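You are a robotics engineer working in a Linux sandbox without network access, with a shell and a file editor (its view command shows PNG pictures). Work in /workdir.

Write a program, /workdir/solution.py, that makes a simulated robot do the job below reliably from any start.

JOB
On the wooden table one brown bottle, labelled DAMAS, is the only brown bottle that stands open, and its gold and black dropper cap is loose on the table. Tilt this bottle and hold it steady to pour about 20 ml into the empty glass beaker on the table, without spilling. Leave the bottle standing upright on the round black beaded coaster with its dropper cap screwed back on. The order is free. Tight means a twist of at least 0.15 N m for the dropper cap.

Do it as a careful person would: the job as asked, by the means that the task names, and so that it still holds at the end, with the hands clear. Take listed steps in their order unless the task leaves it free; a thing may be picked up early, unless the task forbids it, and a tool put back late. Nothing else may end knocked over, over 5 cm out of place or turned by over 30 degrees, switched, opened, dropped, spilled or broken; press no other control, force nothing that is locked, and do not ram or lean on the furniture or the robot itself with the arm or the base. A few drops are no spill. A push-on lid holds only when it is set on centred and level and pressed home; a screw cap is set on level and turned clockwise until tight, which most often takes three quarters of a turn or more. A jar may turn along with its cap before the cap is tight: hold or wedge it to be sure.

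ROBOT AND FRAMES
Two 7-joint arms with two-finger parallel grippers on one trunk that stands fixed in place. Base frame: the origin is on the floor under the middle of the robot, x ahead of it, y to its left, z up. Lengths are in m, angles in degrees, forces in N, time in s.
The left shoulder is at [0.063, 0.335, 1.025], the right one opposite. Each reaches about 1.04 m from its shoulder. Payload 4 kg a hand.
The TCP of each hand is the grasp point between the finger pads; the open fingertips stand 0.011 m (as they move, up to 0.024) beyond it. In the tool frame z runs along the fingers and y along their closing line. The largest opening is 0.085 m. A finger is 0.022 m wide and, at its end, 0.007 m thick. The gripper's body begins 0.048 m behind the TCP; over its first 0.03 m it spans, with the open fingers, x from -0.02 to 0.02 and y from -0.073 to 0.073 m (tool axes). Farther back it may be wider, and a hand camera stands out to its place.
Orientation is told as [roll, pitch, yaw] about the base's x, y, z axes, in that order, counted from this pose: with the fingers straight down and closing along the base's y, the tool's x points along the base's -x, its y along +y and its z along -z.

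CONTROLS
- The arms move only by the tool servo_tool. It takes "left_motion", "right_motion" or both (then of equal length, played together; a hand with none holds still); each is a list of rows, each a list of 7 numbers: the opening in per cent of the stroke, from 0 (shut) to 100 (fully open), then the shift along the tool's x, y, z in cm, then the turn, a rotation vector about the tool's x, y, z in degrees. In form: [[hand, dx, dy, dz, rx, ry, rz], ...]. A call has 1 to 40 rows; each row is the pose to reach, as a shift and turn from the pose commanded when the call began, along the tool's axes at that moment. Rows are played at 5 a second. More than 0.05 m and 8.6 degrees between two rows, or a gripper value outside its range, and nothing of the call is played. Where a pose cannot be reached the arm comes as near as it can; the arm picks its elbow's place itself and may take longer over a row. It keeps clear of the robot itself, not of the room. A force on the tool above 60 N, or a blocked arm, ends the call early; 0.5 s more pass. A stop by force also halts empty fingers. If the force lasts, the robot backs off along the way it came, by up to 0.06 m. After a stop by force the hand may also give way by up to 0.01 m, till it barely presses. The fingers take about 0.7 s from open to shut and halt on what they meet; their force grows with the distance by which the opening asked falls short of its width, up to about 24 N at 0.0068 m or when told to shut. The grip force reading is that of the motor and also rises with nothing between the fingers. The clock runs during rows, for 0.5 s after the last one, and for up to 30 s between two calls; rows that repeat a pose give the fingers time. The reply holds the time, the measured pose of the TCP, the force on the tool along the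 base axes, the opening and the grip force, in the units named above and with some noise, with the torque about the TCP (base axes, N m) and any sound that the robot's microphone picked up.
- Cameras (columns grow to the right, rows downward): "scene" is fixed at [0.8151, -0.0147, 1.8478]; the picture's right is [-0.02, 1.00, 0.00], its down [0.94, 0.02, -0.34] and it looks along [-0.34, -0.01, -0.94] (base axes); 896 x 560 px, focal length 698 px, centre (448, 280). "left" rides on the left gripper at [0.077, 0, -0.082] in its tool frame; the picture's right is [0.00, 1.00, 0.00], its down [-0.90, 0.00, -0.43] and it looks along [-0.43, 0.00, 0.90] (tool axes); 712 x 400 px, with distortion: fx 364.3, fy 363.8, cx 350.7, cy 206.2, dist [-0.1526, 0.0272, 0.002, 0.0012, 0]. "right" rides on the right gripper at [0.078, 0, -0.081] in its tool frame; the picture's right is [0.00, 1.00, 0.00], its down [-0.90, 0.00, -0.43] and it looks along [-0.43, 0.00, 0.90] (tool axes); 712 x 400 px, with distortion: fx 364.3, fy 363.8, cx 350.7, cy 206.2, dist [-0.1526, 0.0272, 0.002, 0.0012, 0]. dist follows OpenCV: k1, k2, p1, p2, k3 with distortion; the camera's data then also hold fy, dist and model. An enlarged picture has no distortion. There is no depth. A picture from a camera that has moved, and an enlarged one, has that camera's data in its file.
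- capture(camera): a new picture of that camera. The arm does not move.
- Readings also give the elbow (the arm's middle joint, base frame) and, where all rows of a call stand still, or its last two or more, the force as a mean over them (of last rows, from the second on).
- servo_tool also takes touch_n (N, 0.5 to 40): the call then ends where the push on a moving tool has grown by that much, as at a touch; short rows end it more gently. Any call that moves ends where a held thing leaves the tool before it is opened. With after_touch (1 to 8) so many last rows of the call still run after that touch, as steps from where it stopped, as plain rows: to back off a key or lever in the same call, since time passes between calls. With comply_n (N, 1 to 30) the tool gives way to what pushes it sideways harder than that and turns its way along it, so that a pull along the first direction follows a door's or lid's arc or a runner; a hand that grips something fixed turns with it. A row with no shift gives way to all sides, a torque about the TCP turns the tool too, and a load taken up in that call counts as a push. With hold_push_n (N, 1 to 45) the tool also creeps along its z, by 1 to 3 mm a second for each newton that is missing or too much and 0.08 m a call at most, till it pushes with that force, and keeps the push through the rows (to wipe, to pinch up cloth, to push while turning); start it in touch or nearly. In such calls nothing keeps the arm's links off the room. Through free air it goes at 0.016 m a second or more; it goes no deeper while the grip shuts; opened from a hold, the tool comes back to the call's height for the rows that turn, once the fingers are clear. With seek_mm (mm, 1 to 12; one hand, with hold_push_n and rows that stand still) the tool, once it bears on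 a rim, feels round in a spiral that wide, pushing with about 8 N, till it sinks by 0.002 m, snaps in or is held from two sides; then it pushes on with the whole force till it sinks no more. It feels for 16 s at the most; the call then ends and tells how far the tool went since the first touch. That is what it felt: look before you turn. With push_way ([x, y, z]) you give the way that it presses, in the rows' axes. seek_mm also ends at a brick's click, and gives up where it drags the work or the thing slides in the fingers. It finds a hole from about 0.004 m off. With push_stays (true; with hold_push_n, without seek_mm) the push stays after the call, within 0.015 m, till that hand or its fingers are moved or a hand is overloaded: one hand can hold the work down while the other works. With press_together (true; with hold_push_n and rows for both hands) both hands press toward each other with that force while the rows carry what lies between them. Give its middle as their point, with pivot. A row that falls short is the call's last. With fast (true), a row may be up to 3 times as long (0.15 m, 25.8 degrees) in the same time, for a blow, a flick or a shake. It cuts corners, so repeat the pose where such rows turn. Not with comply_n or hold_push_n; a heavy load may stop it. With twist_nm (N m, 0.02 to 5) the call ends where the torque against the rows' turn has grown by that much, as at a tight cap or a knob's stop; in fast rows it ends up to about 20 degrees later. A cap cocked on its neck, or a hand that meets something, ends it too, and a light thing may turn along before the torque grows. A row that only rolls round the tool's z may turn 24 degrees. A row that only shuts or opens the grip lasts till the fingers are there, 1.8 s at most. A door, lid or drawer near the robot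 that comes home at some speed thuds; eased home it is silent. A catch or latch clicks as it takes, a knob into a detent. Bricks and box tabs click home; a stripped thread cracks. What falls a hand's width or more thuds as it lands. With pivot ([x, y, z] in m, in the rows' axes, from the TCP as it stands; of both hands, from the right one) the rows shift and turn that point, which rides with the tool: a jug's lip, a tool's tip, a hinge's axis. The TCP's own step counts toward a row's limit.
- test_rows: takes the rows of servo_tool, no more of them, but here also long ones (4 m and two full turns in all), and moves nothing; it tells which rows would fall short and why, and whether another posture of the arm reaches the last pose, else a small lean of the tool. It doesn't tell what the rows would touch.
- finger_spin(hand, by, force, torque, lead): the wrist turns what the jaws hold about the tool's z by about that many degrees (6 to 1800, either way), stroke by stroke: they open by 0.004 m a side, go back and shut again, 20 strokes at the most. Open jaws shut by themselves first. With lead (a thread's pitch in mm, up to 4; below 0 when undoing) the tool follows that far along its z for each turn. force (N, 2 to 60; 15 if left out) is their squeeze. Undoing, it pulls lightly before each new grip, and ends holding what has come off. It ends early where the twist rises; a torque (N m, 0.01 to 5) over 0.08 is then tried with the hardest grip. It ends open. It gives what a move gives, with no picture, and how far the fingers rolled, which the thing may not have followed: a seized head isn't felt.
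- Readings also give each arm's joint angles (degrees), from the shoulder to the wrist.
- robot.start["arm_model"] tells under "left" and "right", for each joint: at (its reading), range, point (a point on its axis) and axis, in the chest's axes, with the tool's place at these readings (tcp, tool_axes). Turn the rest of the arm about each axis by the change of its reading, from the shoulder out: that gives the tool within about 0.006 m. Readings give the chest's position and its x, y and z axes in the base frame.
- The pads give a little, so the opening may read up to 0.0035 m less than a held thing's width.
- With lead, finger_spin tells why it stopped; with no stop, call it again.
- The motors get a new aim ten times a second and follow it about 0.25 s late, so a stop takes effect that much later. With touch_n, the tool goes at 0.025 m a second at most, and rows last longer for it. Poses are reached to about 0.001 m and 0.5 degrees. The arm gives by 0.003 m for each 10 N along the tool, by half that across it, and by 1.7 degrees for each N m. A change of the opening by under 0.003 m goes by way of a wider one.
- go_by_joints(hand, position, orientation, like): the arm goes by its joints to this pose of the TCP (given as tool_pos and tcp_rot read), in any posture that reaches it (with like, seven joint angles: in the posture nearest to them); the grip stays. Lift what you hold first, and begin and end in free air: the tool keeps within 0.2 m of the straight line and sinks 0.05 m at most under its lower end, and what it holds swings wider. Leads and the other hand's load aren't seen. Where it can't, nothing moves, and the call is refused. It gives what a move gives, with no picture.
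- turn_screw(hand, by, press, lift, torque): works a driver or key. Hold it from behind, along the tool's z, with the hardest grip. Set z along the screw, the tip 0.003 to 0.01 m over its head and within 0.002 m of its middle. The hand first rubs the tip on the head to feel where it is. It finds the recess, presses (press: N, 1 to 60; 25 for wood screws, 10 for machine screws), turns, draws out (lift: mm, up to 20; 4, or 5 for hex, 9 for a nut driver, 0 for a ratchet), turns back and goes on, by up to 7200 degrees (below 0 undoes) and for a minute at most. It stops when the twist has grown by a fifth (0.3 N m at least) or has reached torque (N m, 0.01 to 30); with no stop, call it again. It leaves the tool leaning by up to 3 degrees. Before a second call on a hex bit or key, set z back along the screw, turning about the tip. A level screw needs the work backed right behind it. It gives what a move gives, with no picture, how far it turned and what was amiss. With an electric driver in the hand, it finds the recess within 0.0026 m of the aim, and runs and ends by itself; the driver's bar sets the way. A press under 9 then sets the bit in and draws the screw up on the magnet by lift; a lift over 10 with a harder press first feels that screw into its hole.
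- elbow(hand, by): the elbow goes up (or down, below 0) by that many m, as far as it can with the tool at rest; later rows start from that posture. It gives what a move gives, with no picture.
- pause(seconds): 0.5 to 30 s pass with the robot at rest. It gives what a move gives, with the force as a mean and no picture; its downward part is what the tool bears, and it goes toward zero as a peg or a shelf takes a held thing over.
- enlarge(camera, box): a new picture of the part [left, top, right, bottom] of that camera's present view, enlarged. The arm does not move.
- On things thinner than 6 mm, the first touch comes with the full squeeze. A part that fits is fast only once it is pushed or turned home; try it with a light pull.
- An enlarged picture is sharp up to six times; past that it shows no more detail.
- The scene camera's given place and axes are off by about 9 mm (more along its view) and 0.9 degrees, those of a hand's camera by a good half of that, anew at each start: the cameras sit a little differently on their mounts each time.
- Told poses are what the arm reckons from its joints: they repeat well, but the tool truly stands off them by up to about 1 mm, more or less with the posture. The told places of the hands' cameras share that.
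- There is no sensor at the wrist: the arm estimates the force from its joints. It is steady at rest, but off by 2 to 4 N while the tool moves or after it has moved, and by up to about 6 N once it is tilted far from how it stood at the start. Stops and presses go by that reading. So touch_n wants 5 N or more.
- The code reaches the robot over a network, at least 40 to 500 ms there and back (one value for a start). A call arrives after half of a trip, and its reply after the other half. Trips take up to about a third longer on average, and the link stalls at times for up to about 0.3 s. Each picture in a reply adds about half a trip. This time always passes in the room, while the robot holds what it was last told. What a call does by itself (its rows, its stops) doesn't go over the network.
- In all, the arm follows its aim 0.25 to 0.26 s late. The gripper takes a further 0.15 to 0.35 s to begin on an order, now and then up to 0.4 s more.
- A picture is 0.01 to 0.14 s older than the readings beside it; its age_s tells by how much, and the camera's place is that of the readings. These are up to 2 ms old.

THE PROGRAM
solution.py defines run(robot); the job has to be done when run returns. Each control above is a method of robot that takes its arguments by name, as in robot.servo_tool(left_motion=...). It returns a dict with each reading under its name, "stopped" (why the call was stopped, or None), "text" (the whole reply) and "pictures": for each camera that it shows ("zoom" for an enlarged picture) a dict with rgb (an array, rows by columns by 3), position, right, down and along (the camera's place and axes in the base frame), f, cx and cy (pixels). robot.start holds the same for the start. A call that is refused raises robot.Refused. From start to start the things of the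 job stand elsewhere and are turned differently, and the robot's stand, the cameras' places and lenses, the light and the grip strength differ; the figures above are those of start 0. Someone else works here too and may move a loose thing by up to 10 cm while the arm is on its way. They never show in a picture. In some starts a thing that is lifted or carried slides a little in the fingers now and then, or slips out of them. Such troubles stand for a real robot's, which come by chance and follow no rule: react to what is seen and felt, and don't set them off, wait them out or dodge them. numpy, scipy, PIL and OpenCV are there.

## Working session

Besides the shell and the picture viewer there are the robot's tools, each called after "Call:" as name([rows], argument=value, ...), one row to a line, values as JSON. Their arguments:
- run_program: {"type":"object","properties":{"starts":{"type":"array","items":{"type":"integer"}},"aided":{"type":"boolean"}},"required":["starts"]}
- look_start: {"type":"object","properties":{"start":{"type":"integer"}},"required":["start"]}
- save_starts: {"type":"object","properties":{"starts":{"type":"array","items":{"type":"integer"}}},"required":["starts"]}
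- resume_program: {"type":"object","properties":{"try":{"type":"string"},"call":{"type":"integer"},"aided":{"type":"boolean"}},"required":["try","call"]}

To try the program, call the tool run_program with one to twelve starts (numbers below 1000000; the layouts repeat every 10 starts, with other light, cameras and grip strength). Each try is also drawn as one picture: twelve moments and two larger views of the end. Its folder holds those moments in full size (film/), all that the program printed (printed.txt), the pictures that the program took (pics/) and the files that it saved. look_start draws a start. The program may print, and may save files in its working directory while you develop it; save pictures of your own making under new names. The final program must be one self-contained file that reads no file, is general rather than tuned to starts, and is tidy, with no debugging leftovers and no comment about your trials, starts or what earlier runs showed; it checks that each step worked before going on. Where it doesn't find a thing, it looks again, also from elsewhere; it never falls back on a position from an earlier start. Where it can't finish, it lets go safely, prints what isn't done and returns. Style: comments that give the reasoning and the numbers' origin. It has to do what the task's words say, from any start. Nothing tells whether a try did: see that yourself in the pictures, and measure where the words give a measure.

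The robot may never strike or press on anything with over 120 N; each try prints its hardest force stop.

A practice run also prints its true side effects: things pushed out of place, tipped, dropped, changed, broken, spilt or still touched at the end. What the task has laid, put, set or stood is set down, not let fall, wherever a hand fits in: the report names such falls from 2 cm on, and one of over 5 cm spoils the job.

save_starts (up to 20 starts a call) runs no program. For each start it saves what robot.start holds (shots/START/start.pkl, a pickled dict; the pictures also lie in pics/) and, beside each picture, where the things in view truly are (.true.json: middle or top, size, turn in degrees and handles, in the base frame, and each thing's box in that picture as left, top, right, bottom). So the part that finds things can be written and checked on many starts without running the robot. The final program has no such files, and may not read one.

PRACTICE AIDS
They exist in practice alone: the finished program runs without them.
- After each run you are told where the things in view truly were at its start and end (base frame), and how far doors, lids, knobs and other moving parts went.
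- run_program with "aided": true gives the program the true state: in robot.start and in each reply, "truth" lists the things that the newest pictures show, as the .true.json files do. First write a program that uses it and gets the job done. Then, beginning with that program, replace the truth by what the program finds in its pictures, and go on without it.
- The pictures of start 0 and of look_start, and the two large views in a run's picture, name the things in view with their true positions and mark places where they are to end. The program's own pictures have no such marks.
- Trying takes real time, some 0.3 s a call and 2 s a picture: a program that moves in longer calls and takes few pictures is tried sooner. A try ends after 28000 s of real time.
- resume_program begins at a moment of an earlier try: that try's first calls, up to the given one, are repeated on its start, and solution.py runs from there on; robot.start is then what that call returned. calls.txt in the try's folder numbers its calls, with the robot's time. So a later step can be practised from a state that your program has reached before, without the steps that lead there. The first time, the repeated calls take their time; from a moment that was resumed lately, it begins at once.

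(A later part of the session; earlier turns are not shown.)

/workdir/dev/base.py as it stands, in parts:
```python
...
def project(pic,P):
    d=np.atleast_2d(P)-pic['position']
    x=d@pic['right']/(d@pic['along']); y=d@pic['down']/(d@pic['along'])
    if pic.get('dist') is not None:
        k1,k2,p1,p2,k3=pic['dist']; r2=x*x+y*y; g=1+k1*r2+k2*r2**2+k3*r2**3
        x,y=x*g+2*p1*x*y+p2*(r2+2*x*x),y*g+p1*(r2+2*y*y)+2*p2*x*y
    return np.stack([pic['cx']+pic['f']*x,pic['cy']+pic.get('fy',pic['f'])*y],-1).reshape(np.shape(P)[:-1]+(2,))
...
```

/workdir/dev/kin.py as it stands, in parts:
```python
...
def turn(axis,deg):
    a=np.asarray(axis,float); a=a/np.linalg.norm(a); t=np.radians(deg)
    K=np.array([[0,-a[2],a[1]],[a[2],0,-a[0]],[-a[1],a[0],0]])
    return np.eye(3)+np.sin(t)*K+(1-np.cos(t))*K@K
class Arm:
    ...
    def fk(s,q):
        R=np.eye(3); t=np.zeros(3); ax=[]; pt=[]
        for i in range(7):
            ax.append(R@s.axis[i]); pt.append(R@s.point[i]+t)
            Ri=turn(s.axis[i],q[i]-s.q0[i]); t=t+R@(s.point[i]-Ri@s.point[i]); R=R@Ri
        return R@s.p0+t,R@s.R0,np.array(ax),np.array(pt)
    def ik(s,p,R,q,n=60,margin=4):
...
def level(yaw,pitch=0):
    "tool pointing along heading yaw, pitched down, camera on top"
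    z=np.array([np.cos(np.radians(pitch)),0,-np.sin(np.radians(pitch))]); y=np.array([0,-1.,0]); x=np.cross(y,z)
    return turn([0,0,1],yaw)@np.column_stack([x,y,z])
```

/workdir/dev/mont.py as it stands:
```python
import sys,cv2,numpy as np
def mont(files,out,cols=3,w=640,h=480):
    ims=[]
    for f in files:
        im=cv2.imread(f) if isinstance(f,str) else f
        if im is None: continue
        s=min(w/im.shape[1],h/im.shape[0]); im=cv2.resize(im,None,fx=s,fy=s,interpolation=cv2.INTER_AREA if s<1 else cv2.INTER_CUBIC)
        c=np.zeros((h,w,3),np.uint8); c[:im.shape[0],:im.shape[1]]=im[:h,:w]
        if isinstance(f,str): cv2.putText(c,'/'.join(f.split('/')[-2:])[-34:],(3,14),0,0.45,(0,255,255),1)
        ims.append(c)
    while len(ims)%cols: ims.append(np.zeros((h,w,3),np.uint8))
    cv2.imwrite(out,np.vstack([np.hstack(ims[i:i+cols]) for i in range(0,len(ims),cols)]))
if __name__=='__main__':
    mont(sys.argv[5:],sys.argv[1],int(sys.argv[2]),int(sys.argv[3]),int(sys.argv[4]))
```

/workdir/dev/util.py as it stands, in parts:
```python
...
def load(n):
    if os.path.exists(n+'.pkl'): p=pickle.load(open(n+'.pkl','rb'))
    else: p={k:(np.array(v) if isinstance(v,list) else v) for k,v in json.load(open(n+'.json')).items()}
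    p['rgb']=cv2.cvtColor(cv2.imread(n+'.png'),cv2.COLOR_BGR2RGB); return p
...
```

View /tmp/m.png

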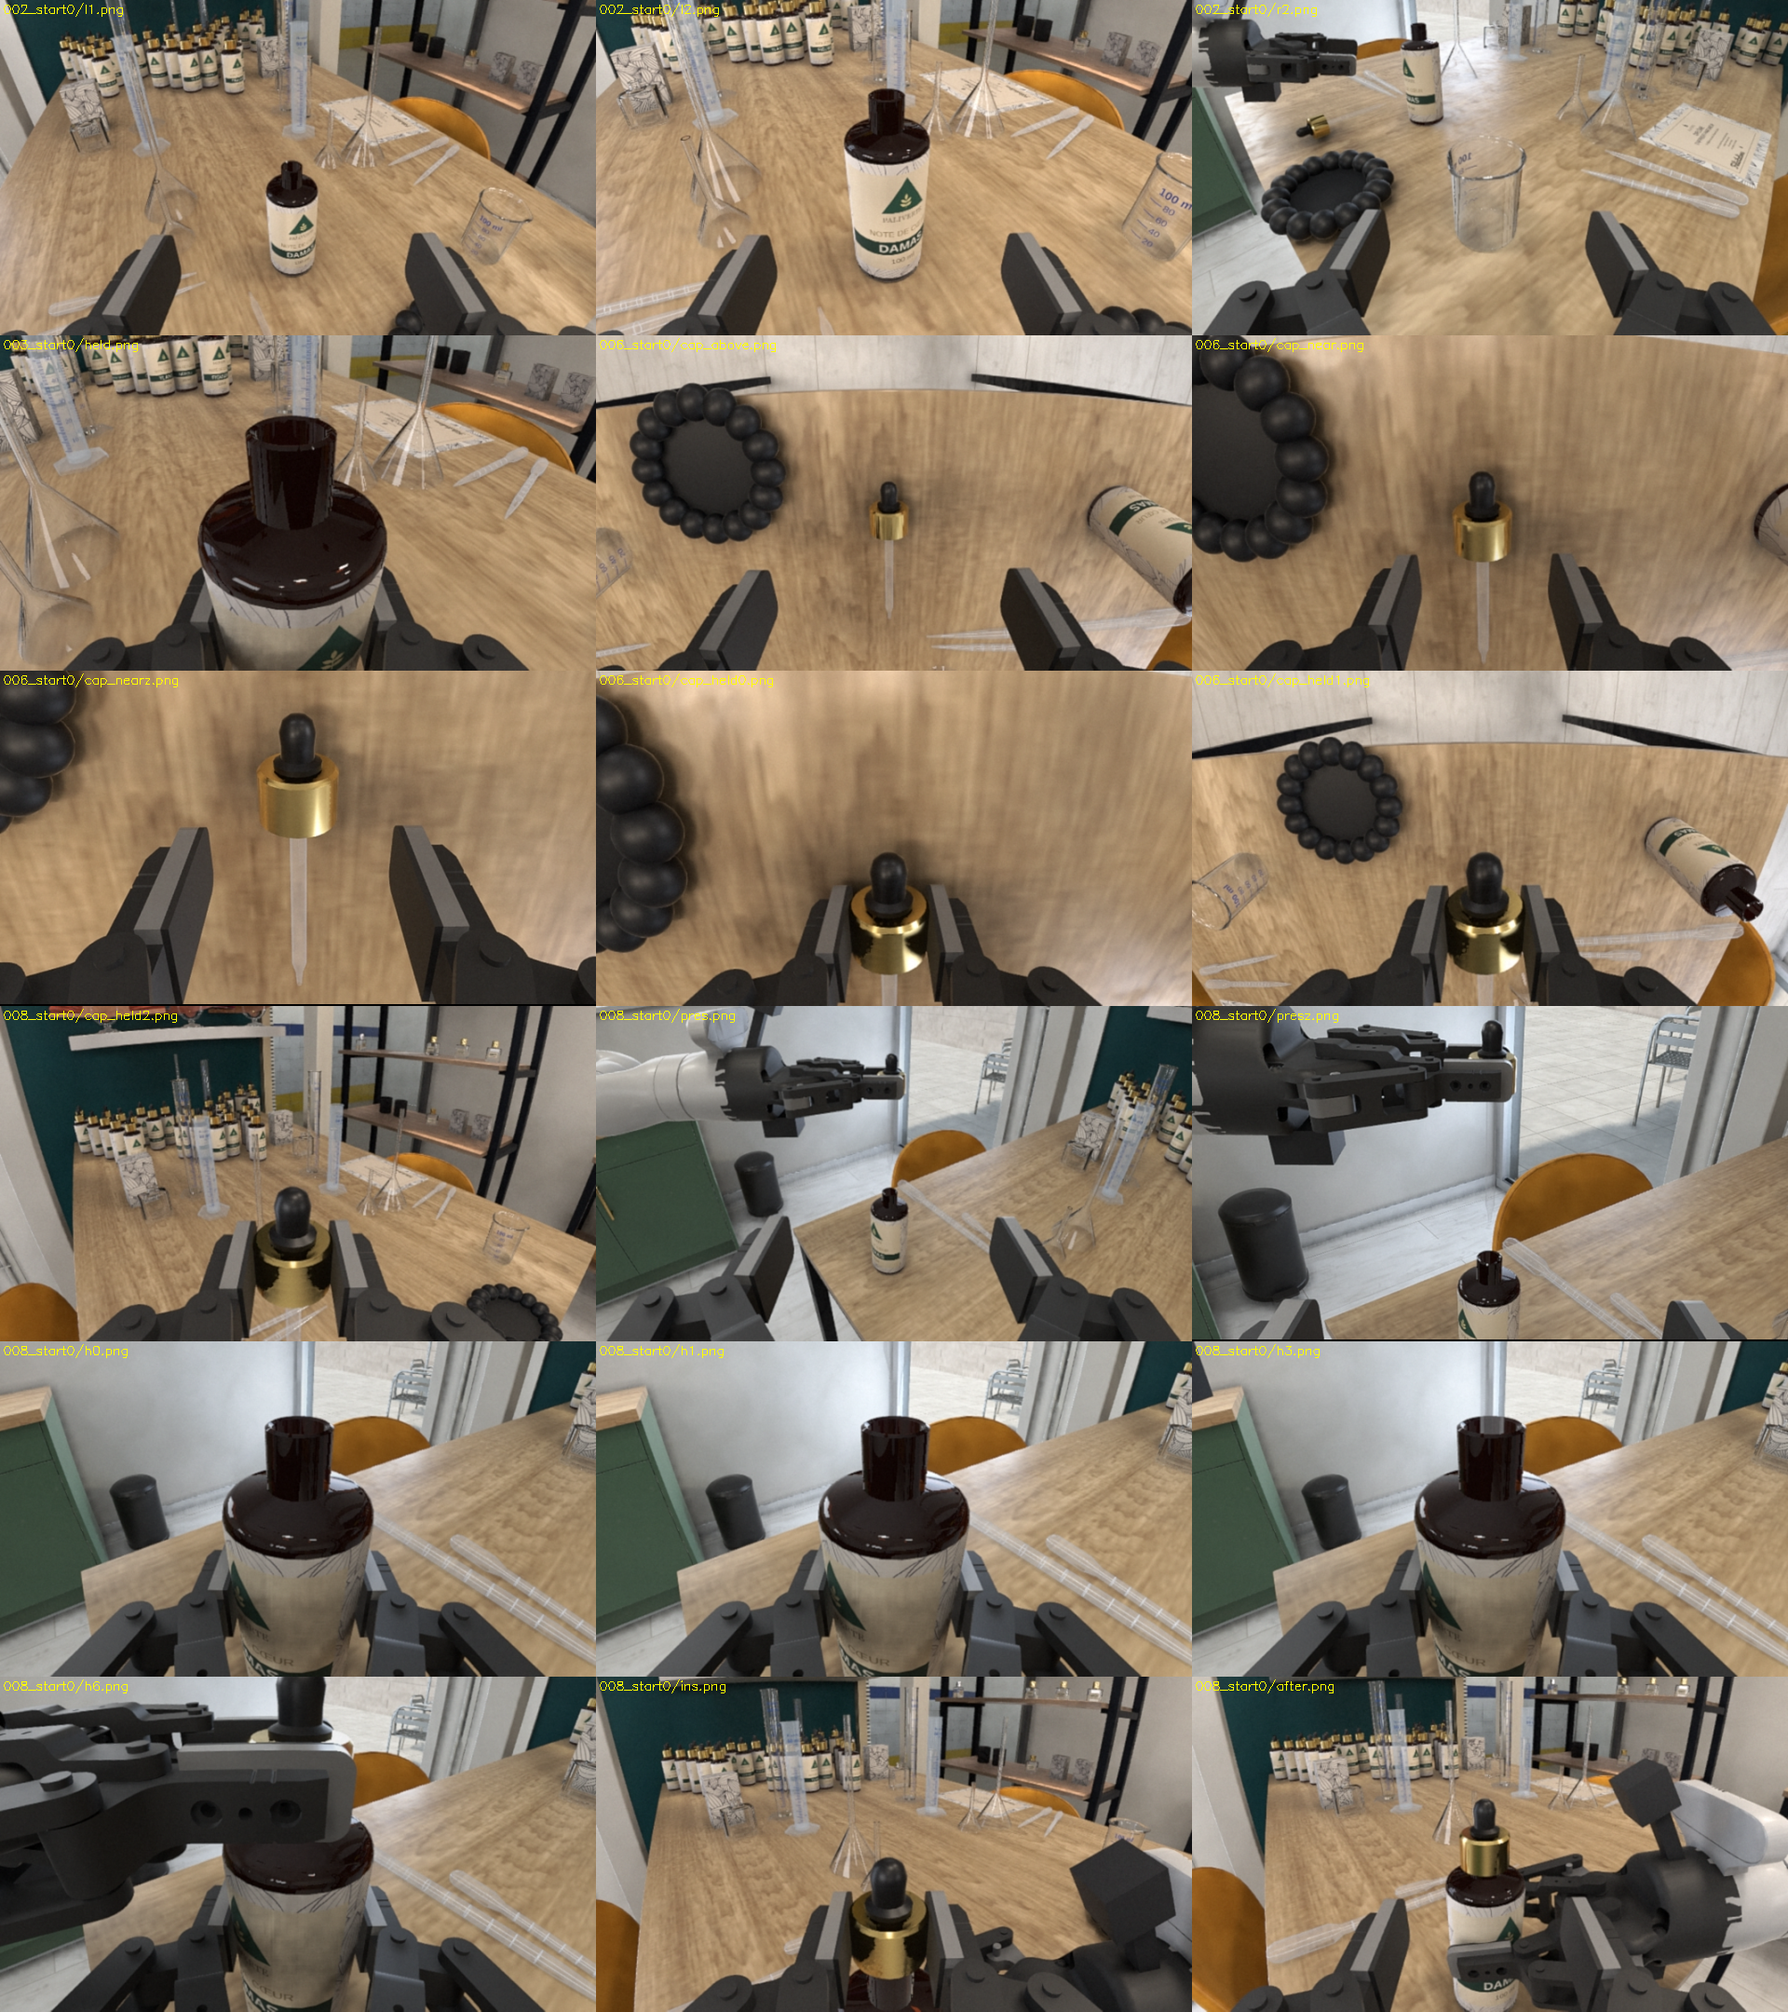

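```bash
cd /workdir; python3 dev/mont.py /tmp/m.png 3 640 360 runs/005_start0/{r50,l50,s50,p84_0,p86_3,p88_3,p90_7,q,q2,l90,w90,hi,end1,end2,end3}.png runs/002_start0/{s_b,s_c,s_k}.png
```

```text
(no output)
```

View /tmp/m.png

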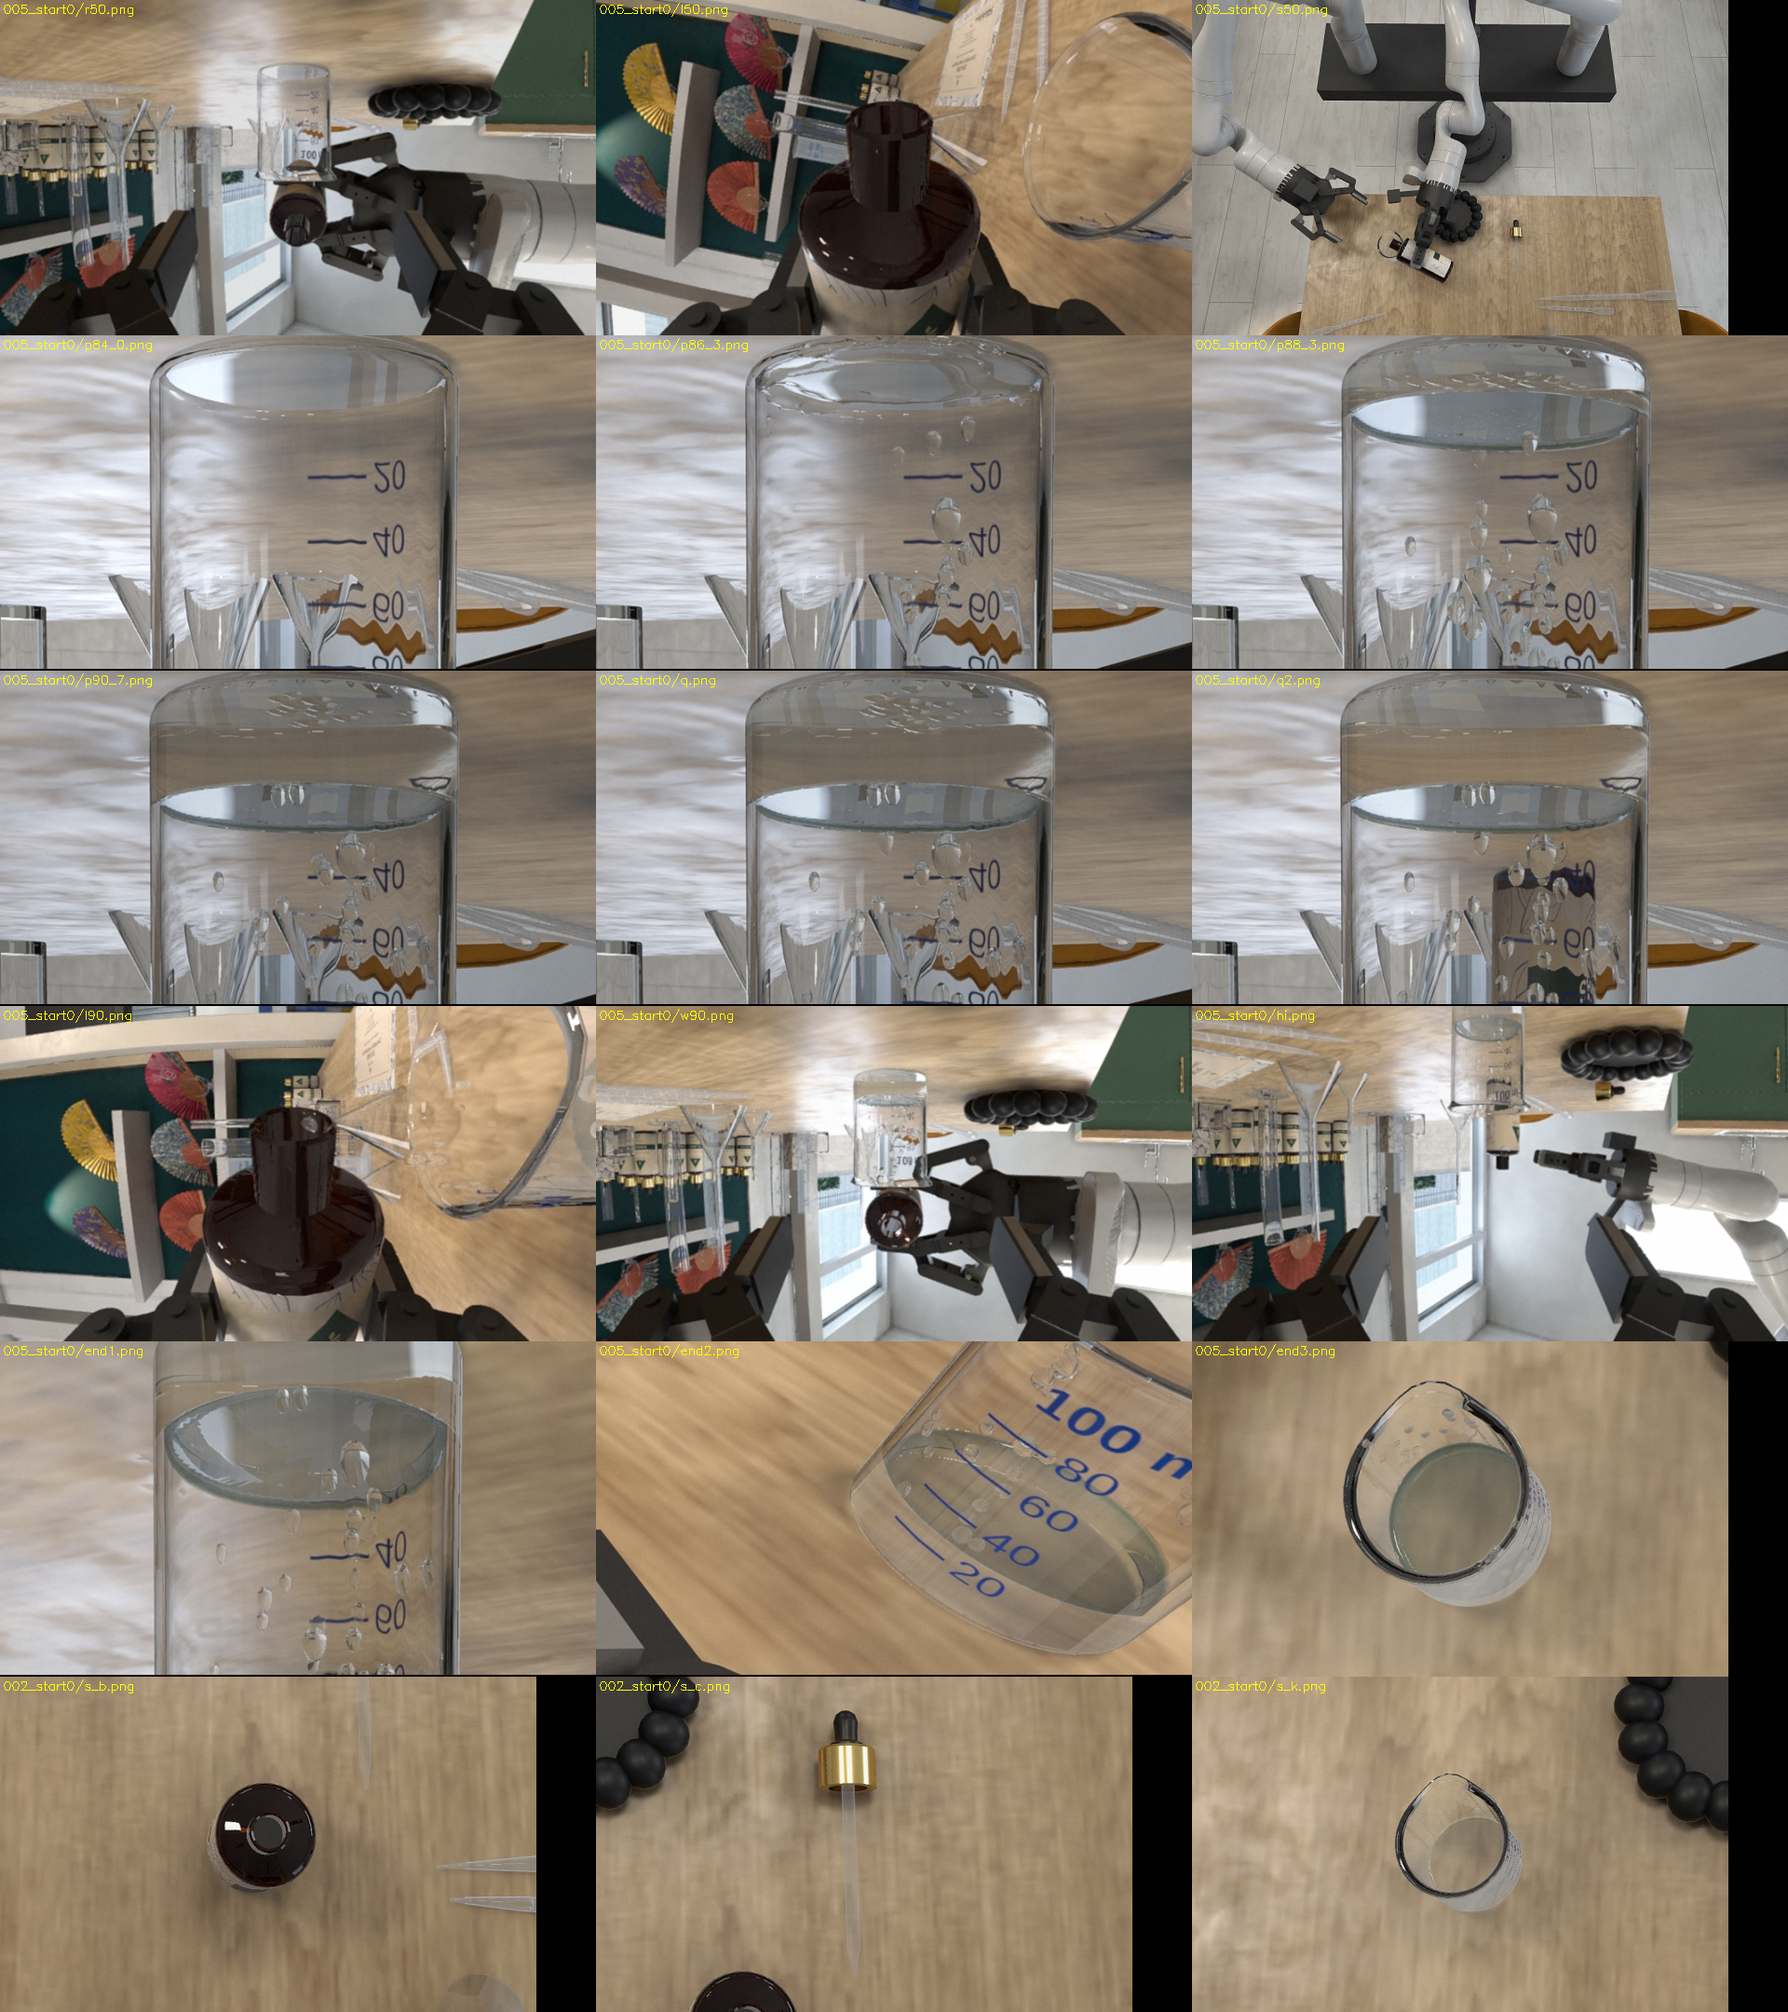

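```bash
cd /workdir; python3 - <<'E'
import pickle,numpy as np
s=pickle.load(open('shots/0/start.pkl','rb'))
print(s.keys()); print(s['arm_model']['left']['range'],s['arm_model']['right']['range'])
p=s['pictures']['left']; print({k:v for k,v in p.items() if k!='rgb'})
E
cat runs/009_start0/calls.txt | tail -22 | cut -c1-200
python3 dev/mont.py /tmp/m.png 3 640 360 shots/{0,1,2,3,4,5}/pics/000_{left,right}.png
```

```text
dict_keys(['stopped', 'text', 'time_s', 'left_tool_pos', 'left_tcp_rot', 'left_wrist_force', 'left_ft_torque', 'left_width', 'left_grip_force', 'left_joint angles', 'left_elbow', 'right_tool_pos', 'right_tcp_rot', 'right_wrist_force', 'right_ft_torque', 'right_width', 'right_grip_force', 'right_joint angles', 'right_elbow', 'chest position', 'chest axes', 'pictures', 'arm_model'])
[[-175.0, 175.0], [-126.0, 126.0], [-175.0, 175.0], [2.0, 145.0], [-175.0, 175.0], [-117.0, 117.0], [-175.0, 175.0]] [[-175.0, 175.0], [-126.0, 126.0], [-175.0, 175.0], [2.0, 145.0], [-175.0, 175.0], [-117.0, 117.0], [-175.0, 175.0]]
{'position': array([0.25  , 0.1845, 1.3055]), 'right': array([-4.e-04,  1.e+00,  2.e-03]), 'down': array([ 9.031e-01, -5.000e-04,  4.294e-01]), 'along': array([ 0.4294,  0.002 , -0.9031]), 'f': 364.3, 'cx': 350.7, 'cy': 206.2, 'fy': 363.8, 'dist': array([-0.1526,  0.0272,  0.002 ,  0.0012,  0.    ]), 'model': 'radial', 'age_s': 0.024}
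61 99.7 s capture
62 99.8 s capture
63 103.0 s servo_tool
64 103.0 s capture
65 104.6 s servo_tool
66 104.7 s capture
67 105.9 s servo_tool
68 105.9 s capture
69 107.5 s servo_tool
70 107.6 s capture
71 107.8 s enlarge
72 123.1 s go_by_joints
73 124.7 s servo_tool
74 124.7 s capture
75 126.5 s servo_tool
76 126.6 s capture
77 126.7 s capture
78 128.3 s servo_tool
79 128.4 s capture
80 169.7 s finger_spin
81 169.8 s capture
82 169.9 s capture
```

View /tmp/m.png

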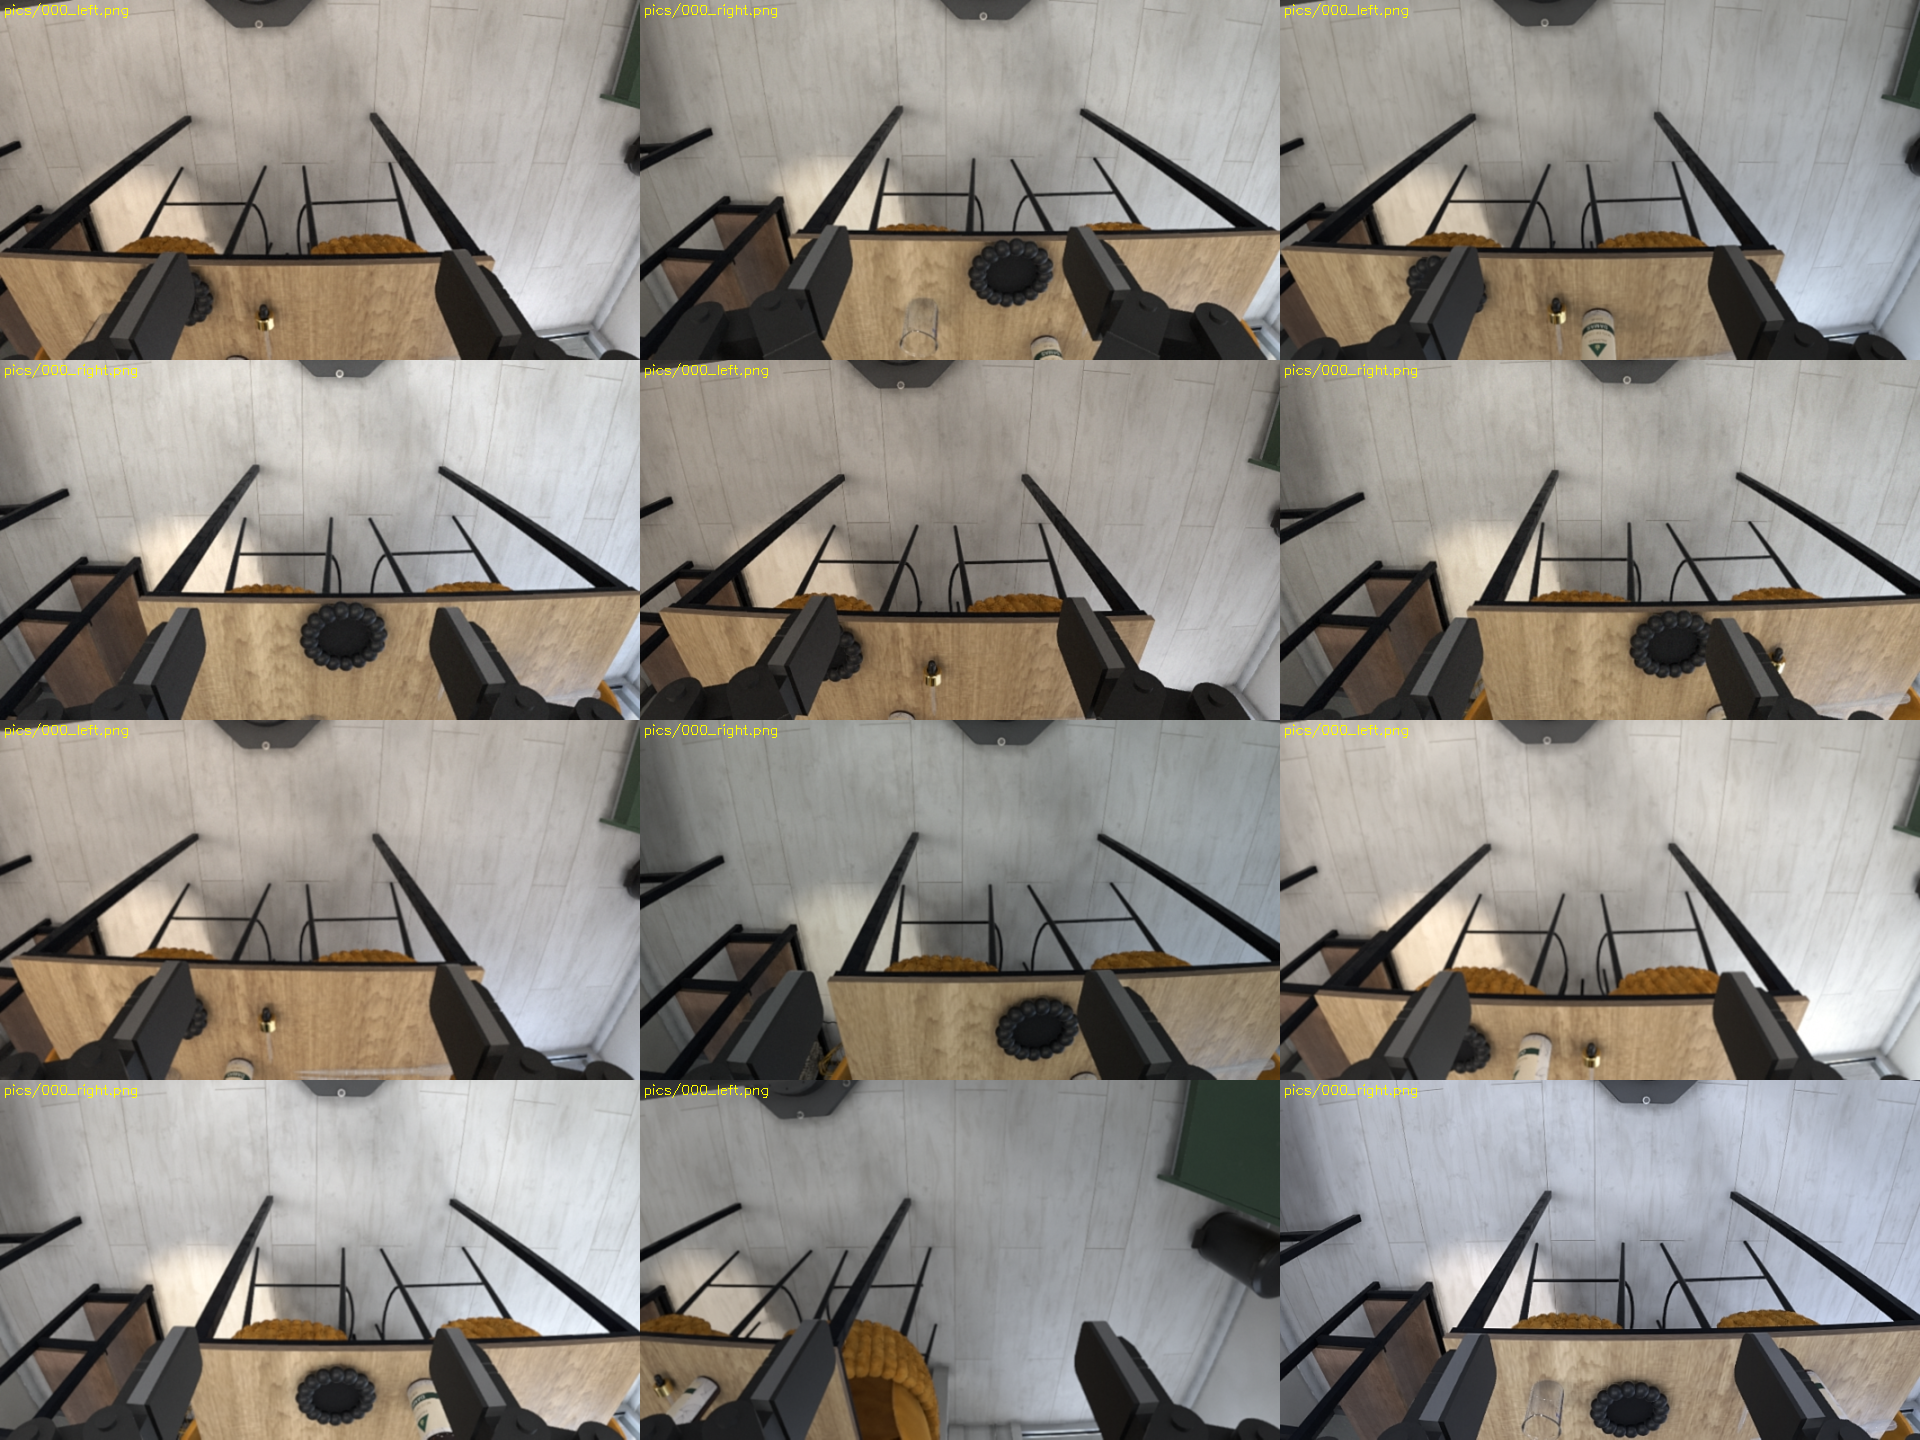

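```bash
cd /workdir; cat > /tmp/t1.py <<'E'
exec(open('/workdir/dev/util.py').read())
s=pickle.load(open('shots/0/start.pkl','rb'))
A=Arm(s,'left'); B=Arm(s,'right')
def pose(h,p,r=0): return level(h,p)@turn([0,0,1],r)
def track(A,q,way,name):
    print(name)
    for p,R in way:
        p0,R0,_,_=A.fk(q); rv=Rot.from_matrix(R@R0.T).as_rotvec(); n=int(max(np.linalg.norm(np.array(p)-p0)/0.03,np.degrees(np.linalg.norm(rv))/6))+1
        good=True; mj6=999; mx=0
        for k in range(1,n+1):
            qn,ok=A.ik(p0+(np.array(p)-p0)*k/n,Rot.from_rotvec(rv*k/n).as_matrix()@R0,q); good&=ok; mx=max(mx,abs(qn-q).max()); q=qn; mj6=min(mj6,abs(q[5]))
        print('  ',np.round(p,2),good,q.round(),'minj6 %.0f step %.0f'%(mj6,mx),'elbow',A.fk(q)[3][3].round(2))
    return q
q0=np.array(s['left_joint angles'])
for seed in ([20,40,0,70,0,40,150],[20,40,0,70,60,40,120],[20,40,0,70,-60,40,-120],[20,40,0,70,-90,-40,-90],[20,40,0,70,90,-40,90]):
  print('seed',seed)
  for nm,p,R in (('W',[0.72,0.03,1.05],pose(-55,45,180)),('W2',[0.56,-0.12,1.05],pose(-55,45,180)),('P',[0.64,0.11,0.96],pose(0,45)),('I',[0.6,0.22,1.07],pose(-35,45,180))):
    q,ok=A.ik(np.array(p),R,seed); print('  ',nm,ok,q.round(),A.fk(q)[3][3].round(2))
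track(A,q0,[([0.55,0.1,1.2],pose(-55,45,180)),([0.72,0.03,1.05],pose(-55,45,180)),([0.6,0.11,1.12],pose(-20,65,90)),([0.6,0.11,1.1],pose(0,60,0)),([0.64,0.11,0.96],pose(0,45)),([0.58,0.2,1.2],pose(0,55)),([0.58,0.2,1.2],pose(-35,55,90)),([0.6,0.22,1.2],pose(-35,45,180)),([0.6,0.22,1.07],pose(-35,45,180)),([0.6,0.22,1.08],pose(-35,90,180))],'left')
track(A,q0,[([0.55,0.1,1.2],pose(-55,45,180)),([0.72,0.03,1.05],pose(-55,45,180)),([0.6,0.11,1.12],pose(-20,65,-90)),([0.6,0.11,1.1],pose(0,60,0)),([0.64,0.11,0.96],pose(0,45)),([0.58,0.2,1.2],pose(0,55)),([0.58,0.2,1.2],pose(-35,55,-90)),([0.6,0.22,1.2],pose(-35,45,180)),([0.6,0.22,1.07],pose(-35,45,180)),([0.6,0.22,1.08],pose(-35,90,180))],'left')
E
python3 /tmp/t1.py
```

```text
seed [20, 40, 0, 70, 0, 40, 150]
   W False [ -18.   75. -108.   73.   85.   66.  171.] [0.44 0.47 1.14]
   W2 True [  6.  33. -48.  89.  33.  24. 171.] [0.29 0.31 1.38]
   P True [ 72.  41.  64. 108. -68.  17.  32.] [0.15 0.07 1.34]
   I True [-56.  37. -86. 105.  45.  31. 171.] [0.19 0.55 1.36]
seed [20, 40, 0, 70, 60, 40, 120]
   W False [ -18.   75. -108.   73.   85.   66.  171.] [0.44 0.47 1.14]
   W2 True [  5.  34. -50.  89.  36.  25. 169.] [0.29 0.32 1.38]
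   P True [ 63.  34.  47. 107. 157.  -8. 171.] [0.17 0.12 1.37]
   I True [-56.  37. -86. 105.  45.  31. 171.] [0.19 0.55 1.36]
seed [20, 40, 0, 70, -60, 40, -120]
   W True [  16.   36.    6.   72.  -48.   46. -111.] [0.3  0.27 1.36]
   W2 True [  42.   25.    9.   91.  -42.   27. -128.] [0.2  0.21 1.41]
   P True [ 55.  31.  35. 107.  33.   8. -61.] [0.19 0.16 1.39]
   I True [   5.   11.    9.  107.  -53.   36. -104.] [0.14 0.33 1.44]
seed [20, 40, 0, 70, -90, -40, -90]
   W True [ -18.   57.  -77.   70. -132.  -46.    9.] [0.39 0.45 1.26]
   W2 True [   2.   37.  -57.   89. -134.  -28.  -19.] [0.31 0.33 1.36]
   P True [ 61.  33.  44. 107.  -6.   7. -24.] [0.18 0.13 1.38]
   I True [ -16.   12.  -16.  106.  -44.   31. -111.] [0.14 0.36 1.44]
seed [20, 40, 0, 70, 90, -40, 90]
   W True [ 21.  36.  16.  72. 125. -50.  72.] [0.3  0.24 1.36]
   W2 True [ 48.  25.  17.  91. 131. -29.  56.] [0.19 0.2  1.4 ]
   P True [ 62.  33.  44. 107. 170.  -7. 158.] [0.18 0.13 1.38]
   I True [ 12.  11.  18. 107. 125. -37.  77.] [0.14 0.32 1.44]
left
   [0.55 0.1  1.2 ] True [137. -50.  63.  88.  54.  67. 171.] minj6 65 step 44 elbow [0.3  0.54 1.3 ]
   [0.72 0.03 1.05] False [159. -74.  73.  76.  83.  66. 171.] minj6 65 step 13 elbow [0.44 0.47 1.15]
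   [0.6  0.11 1.12] True [159. -48.  81.  76.  67.  88.  47.] minj6 65 step 8 elbow [0.35 0.43 1.31]
   [0.6  0.11 1.1 ] True [164. -35. 102.  83.  61.  74. -64.] minj6 74 step 6 elbow [0.29 0.39 1.37]
   [0.64 0.11 0.96] True [ 170.  -41.  120.  108.   98.   54. -102.] minj6 54 step 10 elbow [0.33 0.36 1.35]
   [0.58 0.2  1.2 ] True [139. -24.  89.  83.  50.  73. -49.] minj6 52 step 7 elbow [0.19 0.43 1.41]
   [0.58 0.2  1.2 ] True [137. -50.  61.  81.  63.  86.  69.] minj6 71 step 6 elbow [0.3  0.54 1.3 ]
   [0.6  0.22 1.2 ] True [136. -62.  49.  89.  77.  86. 154.] minj6 86 step 6 elbow [0.33 0.58 1.23]
   [0.6  0.22 1.07] True [133. -73.  56. 108.  88.  78. 145.] minj6 78 step 4 elbow [0.34 0.62 1.15]
   [0.6  0.22 1.08] True [163. -57.  84.  54.  65. 113. 171.] minj6 82 step 10 elbow [0.4  0.42 1.26]
left
   [0.55 0.1  1.2 ] True [137. -50.  63.  88.  54.  67. 171.] minj6 65 step 44 elbow [0.3  0.54 1.3 ]
   [0.72 0.03 1.05] False [159. -74.  73.  76.  83.  66. 171.] minj6 65 step 13 elbow [0.44 0.47 1.15]
   [0.6  0.11 1.12] False [161. -64.  63. 107.  92. 104. 171.] minj6 68 step 26 elbow [0.42 0.44 1.22]
   [0.6  0.11 1.1 ] False [171. -11. 157.  96. 171. -40. 171.] minj6 3 step 74 elbow [0.14 0.32 1.44]
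   [0.64 0.11 0.96] False [171. -25. 156. 116. 171.   5. 171.] minj6 2 step 8 elbow [0.24 0.34 1.41]
   [0.58 0.2  1.2 ] False [171.  -3. 166.  88. 171. -53. 171.] minj6 2 step 7 elbow [0.08 0.32 1.45]
   [0.58 0.2  1.2 ] True [171.  -8. 168.  80. 161. -63. 127.] minj6 55 step 5 elbow [0.12 0.32 1.44]
   [0.6  0.22 1.2 ] True [166.  -6. 171.  88. 146. -54.  53.] minj6 54 step 5 elbow [0.11 0.32 1.44]
   [0.6  0.22 1.07] True [164. -11. 168. 107. 132. -35.  74.] minj6 35 step 5 elbow [0.14 0.34 1.44]
   [0.6  0.22 1.08] False [171. -28. 168.  66. 171. -83.  34.] minj6 39 step 14 elbow [0.26 0.34 1.4 ]
```

```bash
cd /workdir; cat > /tmp/t2.py <<'E'
exec(open('/workdir/dev/util.py').read())
p=load('runs/006_start0/cap_near'); z=load('runs/006_start0/cap_nearz')
print({k:v for k,v in p.items() if k!='rgb'}); print({k:v for k,v in z.items() if k!='rgb'})
# pixel convention check
H,W=z['rgb'].shape[:2]
U,V=np.meshgrid(np.arange(W)+.5,np.arange(H)+.5)
P=z['position']+((U-z['cx'])/z['f'])[...,None]*z['right']+((V-z['cy'])/z['f'])[...,None]*z['down']+z['along']
u=project(p,P.reshape(-1,3)).reshape(H,W,2).astype(np.float32)
w=cv2.remap(p['rgb'],u[...,0]-.5,u[...,1]-.5,cv2.INTER_CUBIC)
g=lambda a:cv2.GaussianBlur(a.mean(2).astype(np.float32),(0,0),1.5)
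M=np.eye(2,3,dtype=np.float32); print(cv2.findTransformECC(g(z['rgb']),g(w),M,cv2.MOTION_AFFINE)[1]@np.array([W/2,H/2,1])-[W/2,H/2], z['f']/p['f'])
a=load('runs/006_start0/cap_above')['rgb']
im=cv2.resize((255*(a[260:400,60:300]/255.)**0.6).astype(np.uint8),None,fx=4,fy=4,interpolation=cv2.INTER_CUBIC)
im2=cv2.resize((255*(a[260:400,460:700]/255.)**0.6).astype(np.uint8),None,fx=4,fy=4,interpolation=cv2.INTER_CUBIC)
zz=(255*(z['rgb']/255.)**0.6).astype(np.uint8)
cv2.imwrite('/tmp/m.png',np.vstack([np.hstack([im,im2]),cv2.resize(zz,(1920,1079))])[...,::-1])
E
python3 /tmp/t2.py
```

```text
{'position': array([0.5628, 0.1104, 1.0919]), 'right': array([-0.0024,  1.    ,  0.0032]), 'down': array([0.9031, 0.0008, 0.4294]), 'along': array([ 0.4294,  0.0039, -0.9031]), 'f': 364.3, 'cx': 350.7, 'cy': 206.2, 'fy': 363.8, 'dist': array([-0.1526,  0.0272,  0.002 ,  0.0012,  0.    ]), 'model': 'radial', 'age_s': 0.03}
{'position': array([0.5627, 0.1103, 1.0916]), 'right': array([-0.0024,  1.    ,  0.0034]), 'down': array([0.9033, 0.0007, 0.429 ]), 'along': array([ 0.429 ,  0.004 , -0.9033]), 'f': 498.6, 'cx': 361.0, 'cy': 109.4, 'age_s': 0.019}
[-0.1516 -1.9951] 1.368652209717266
```

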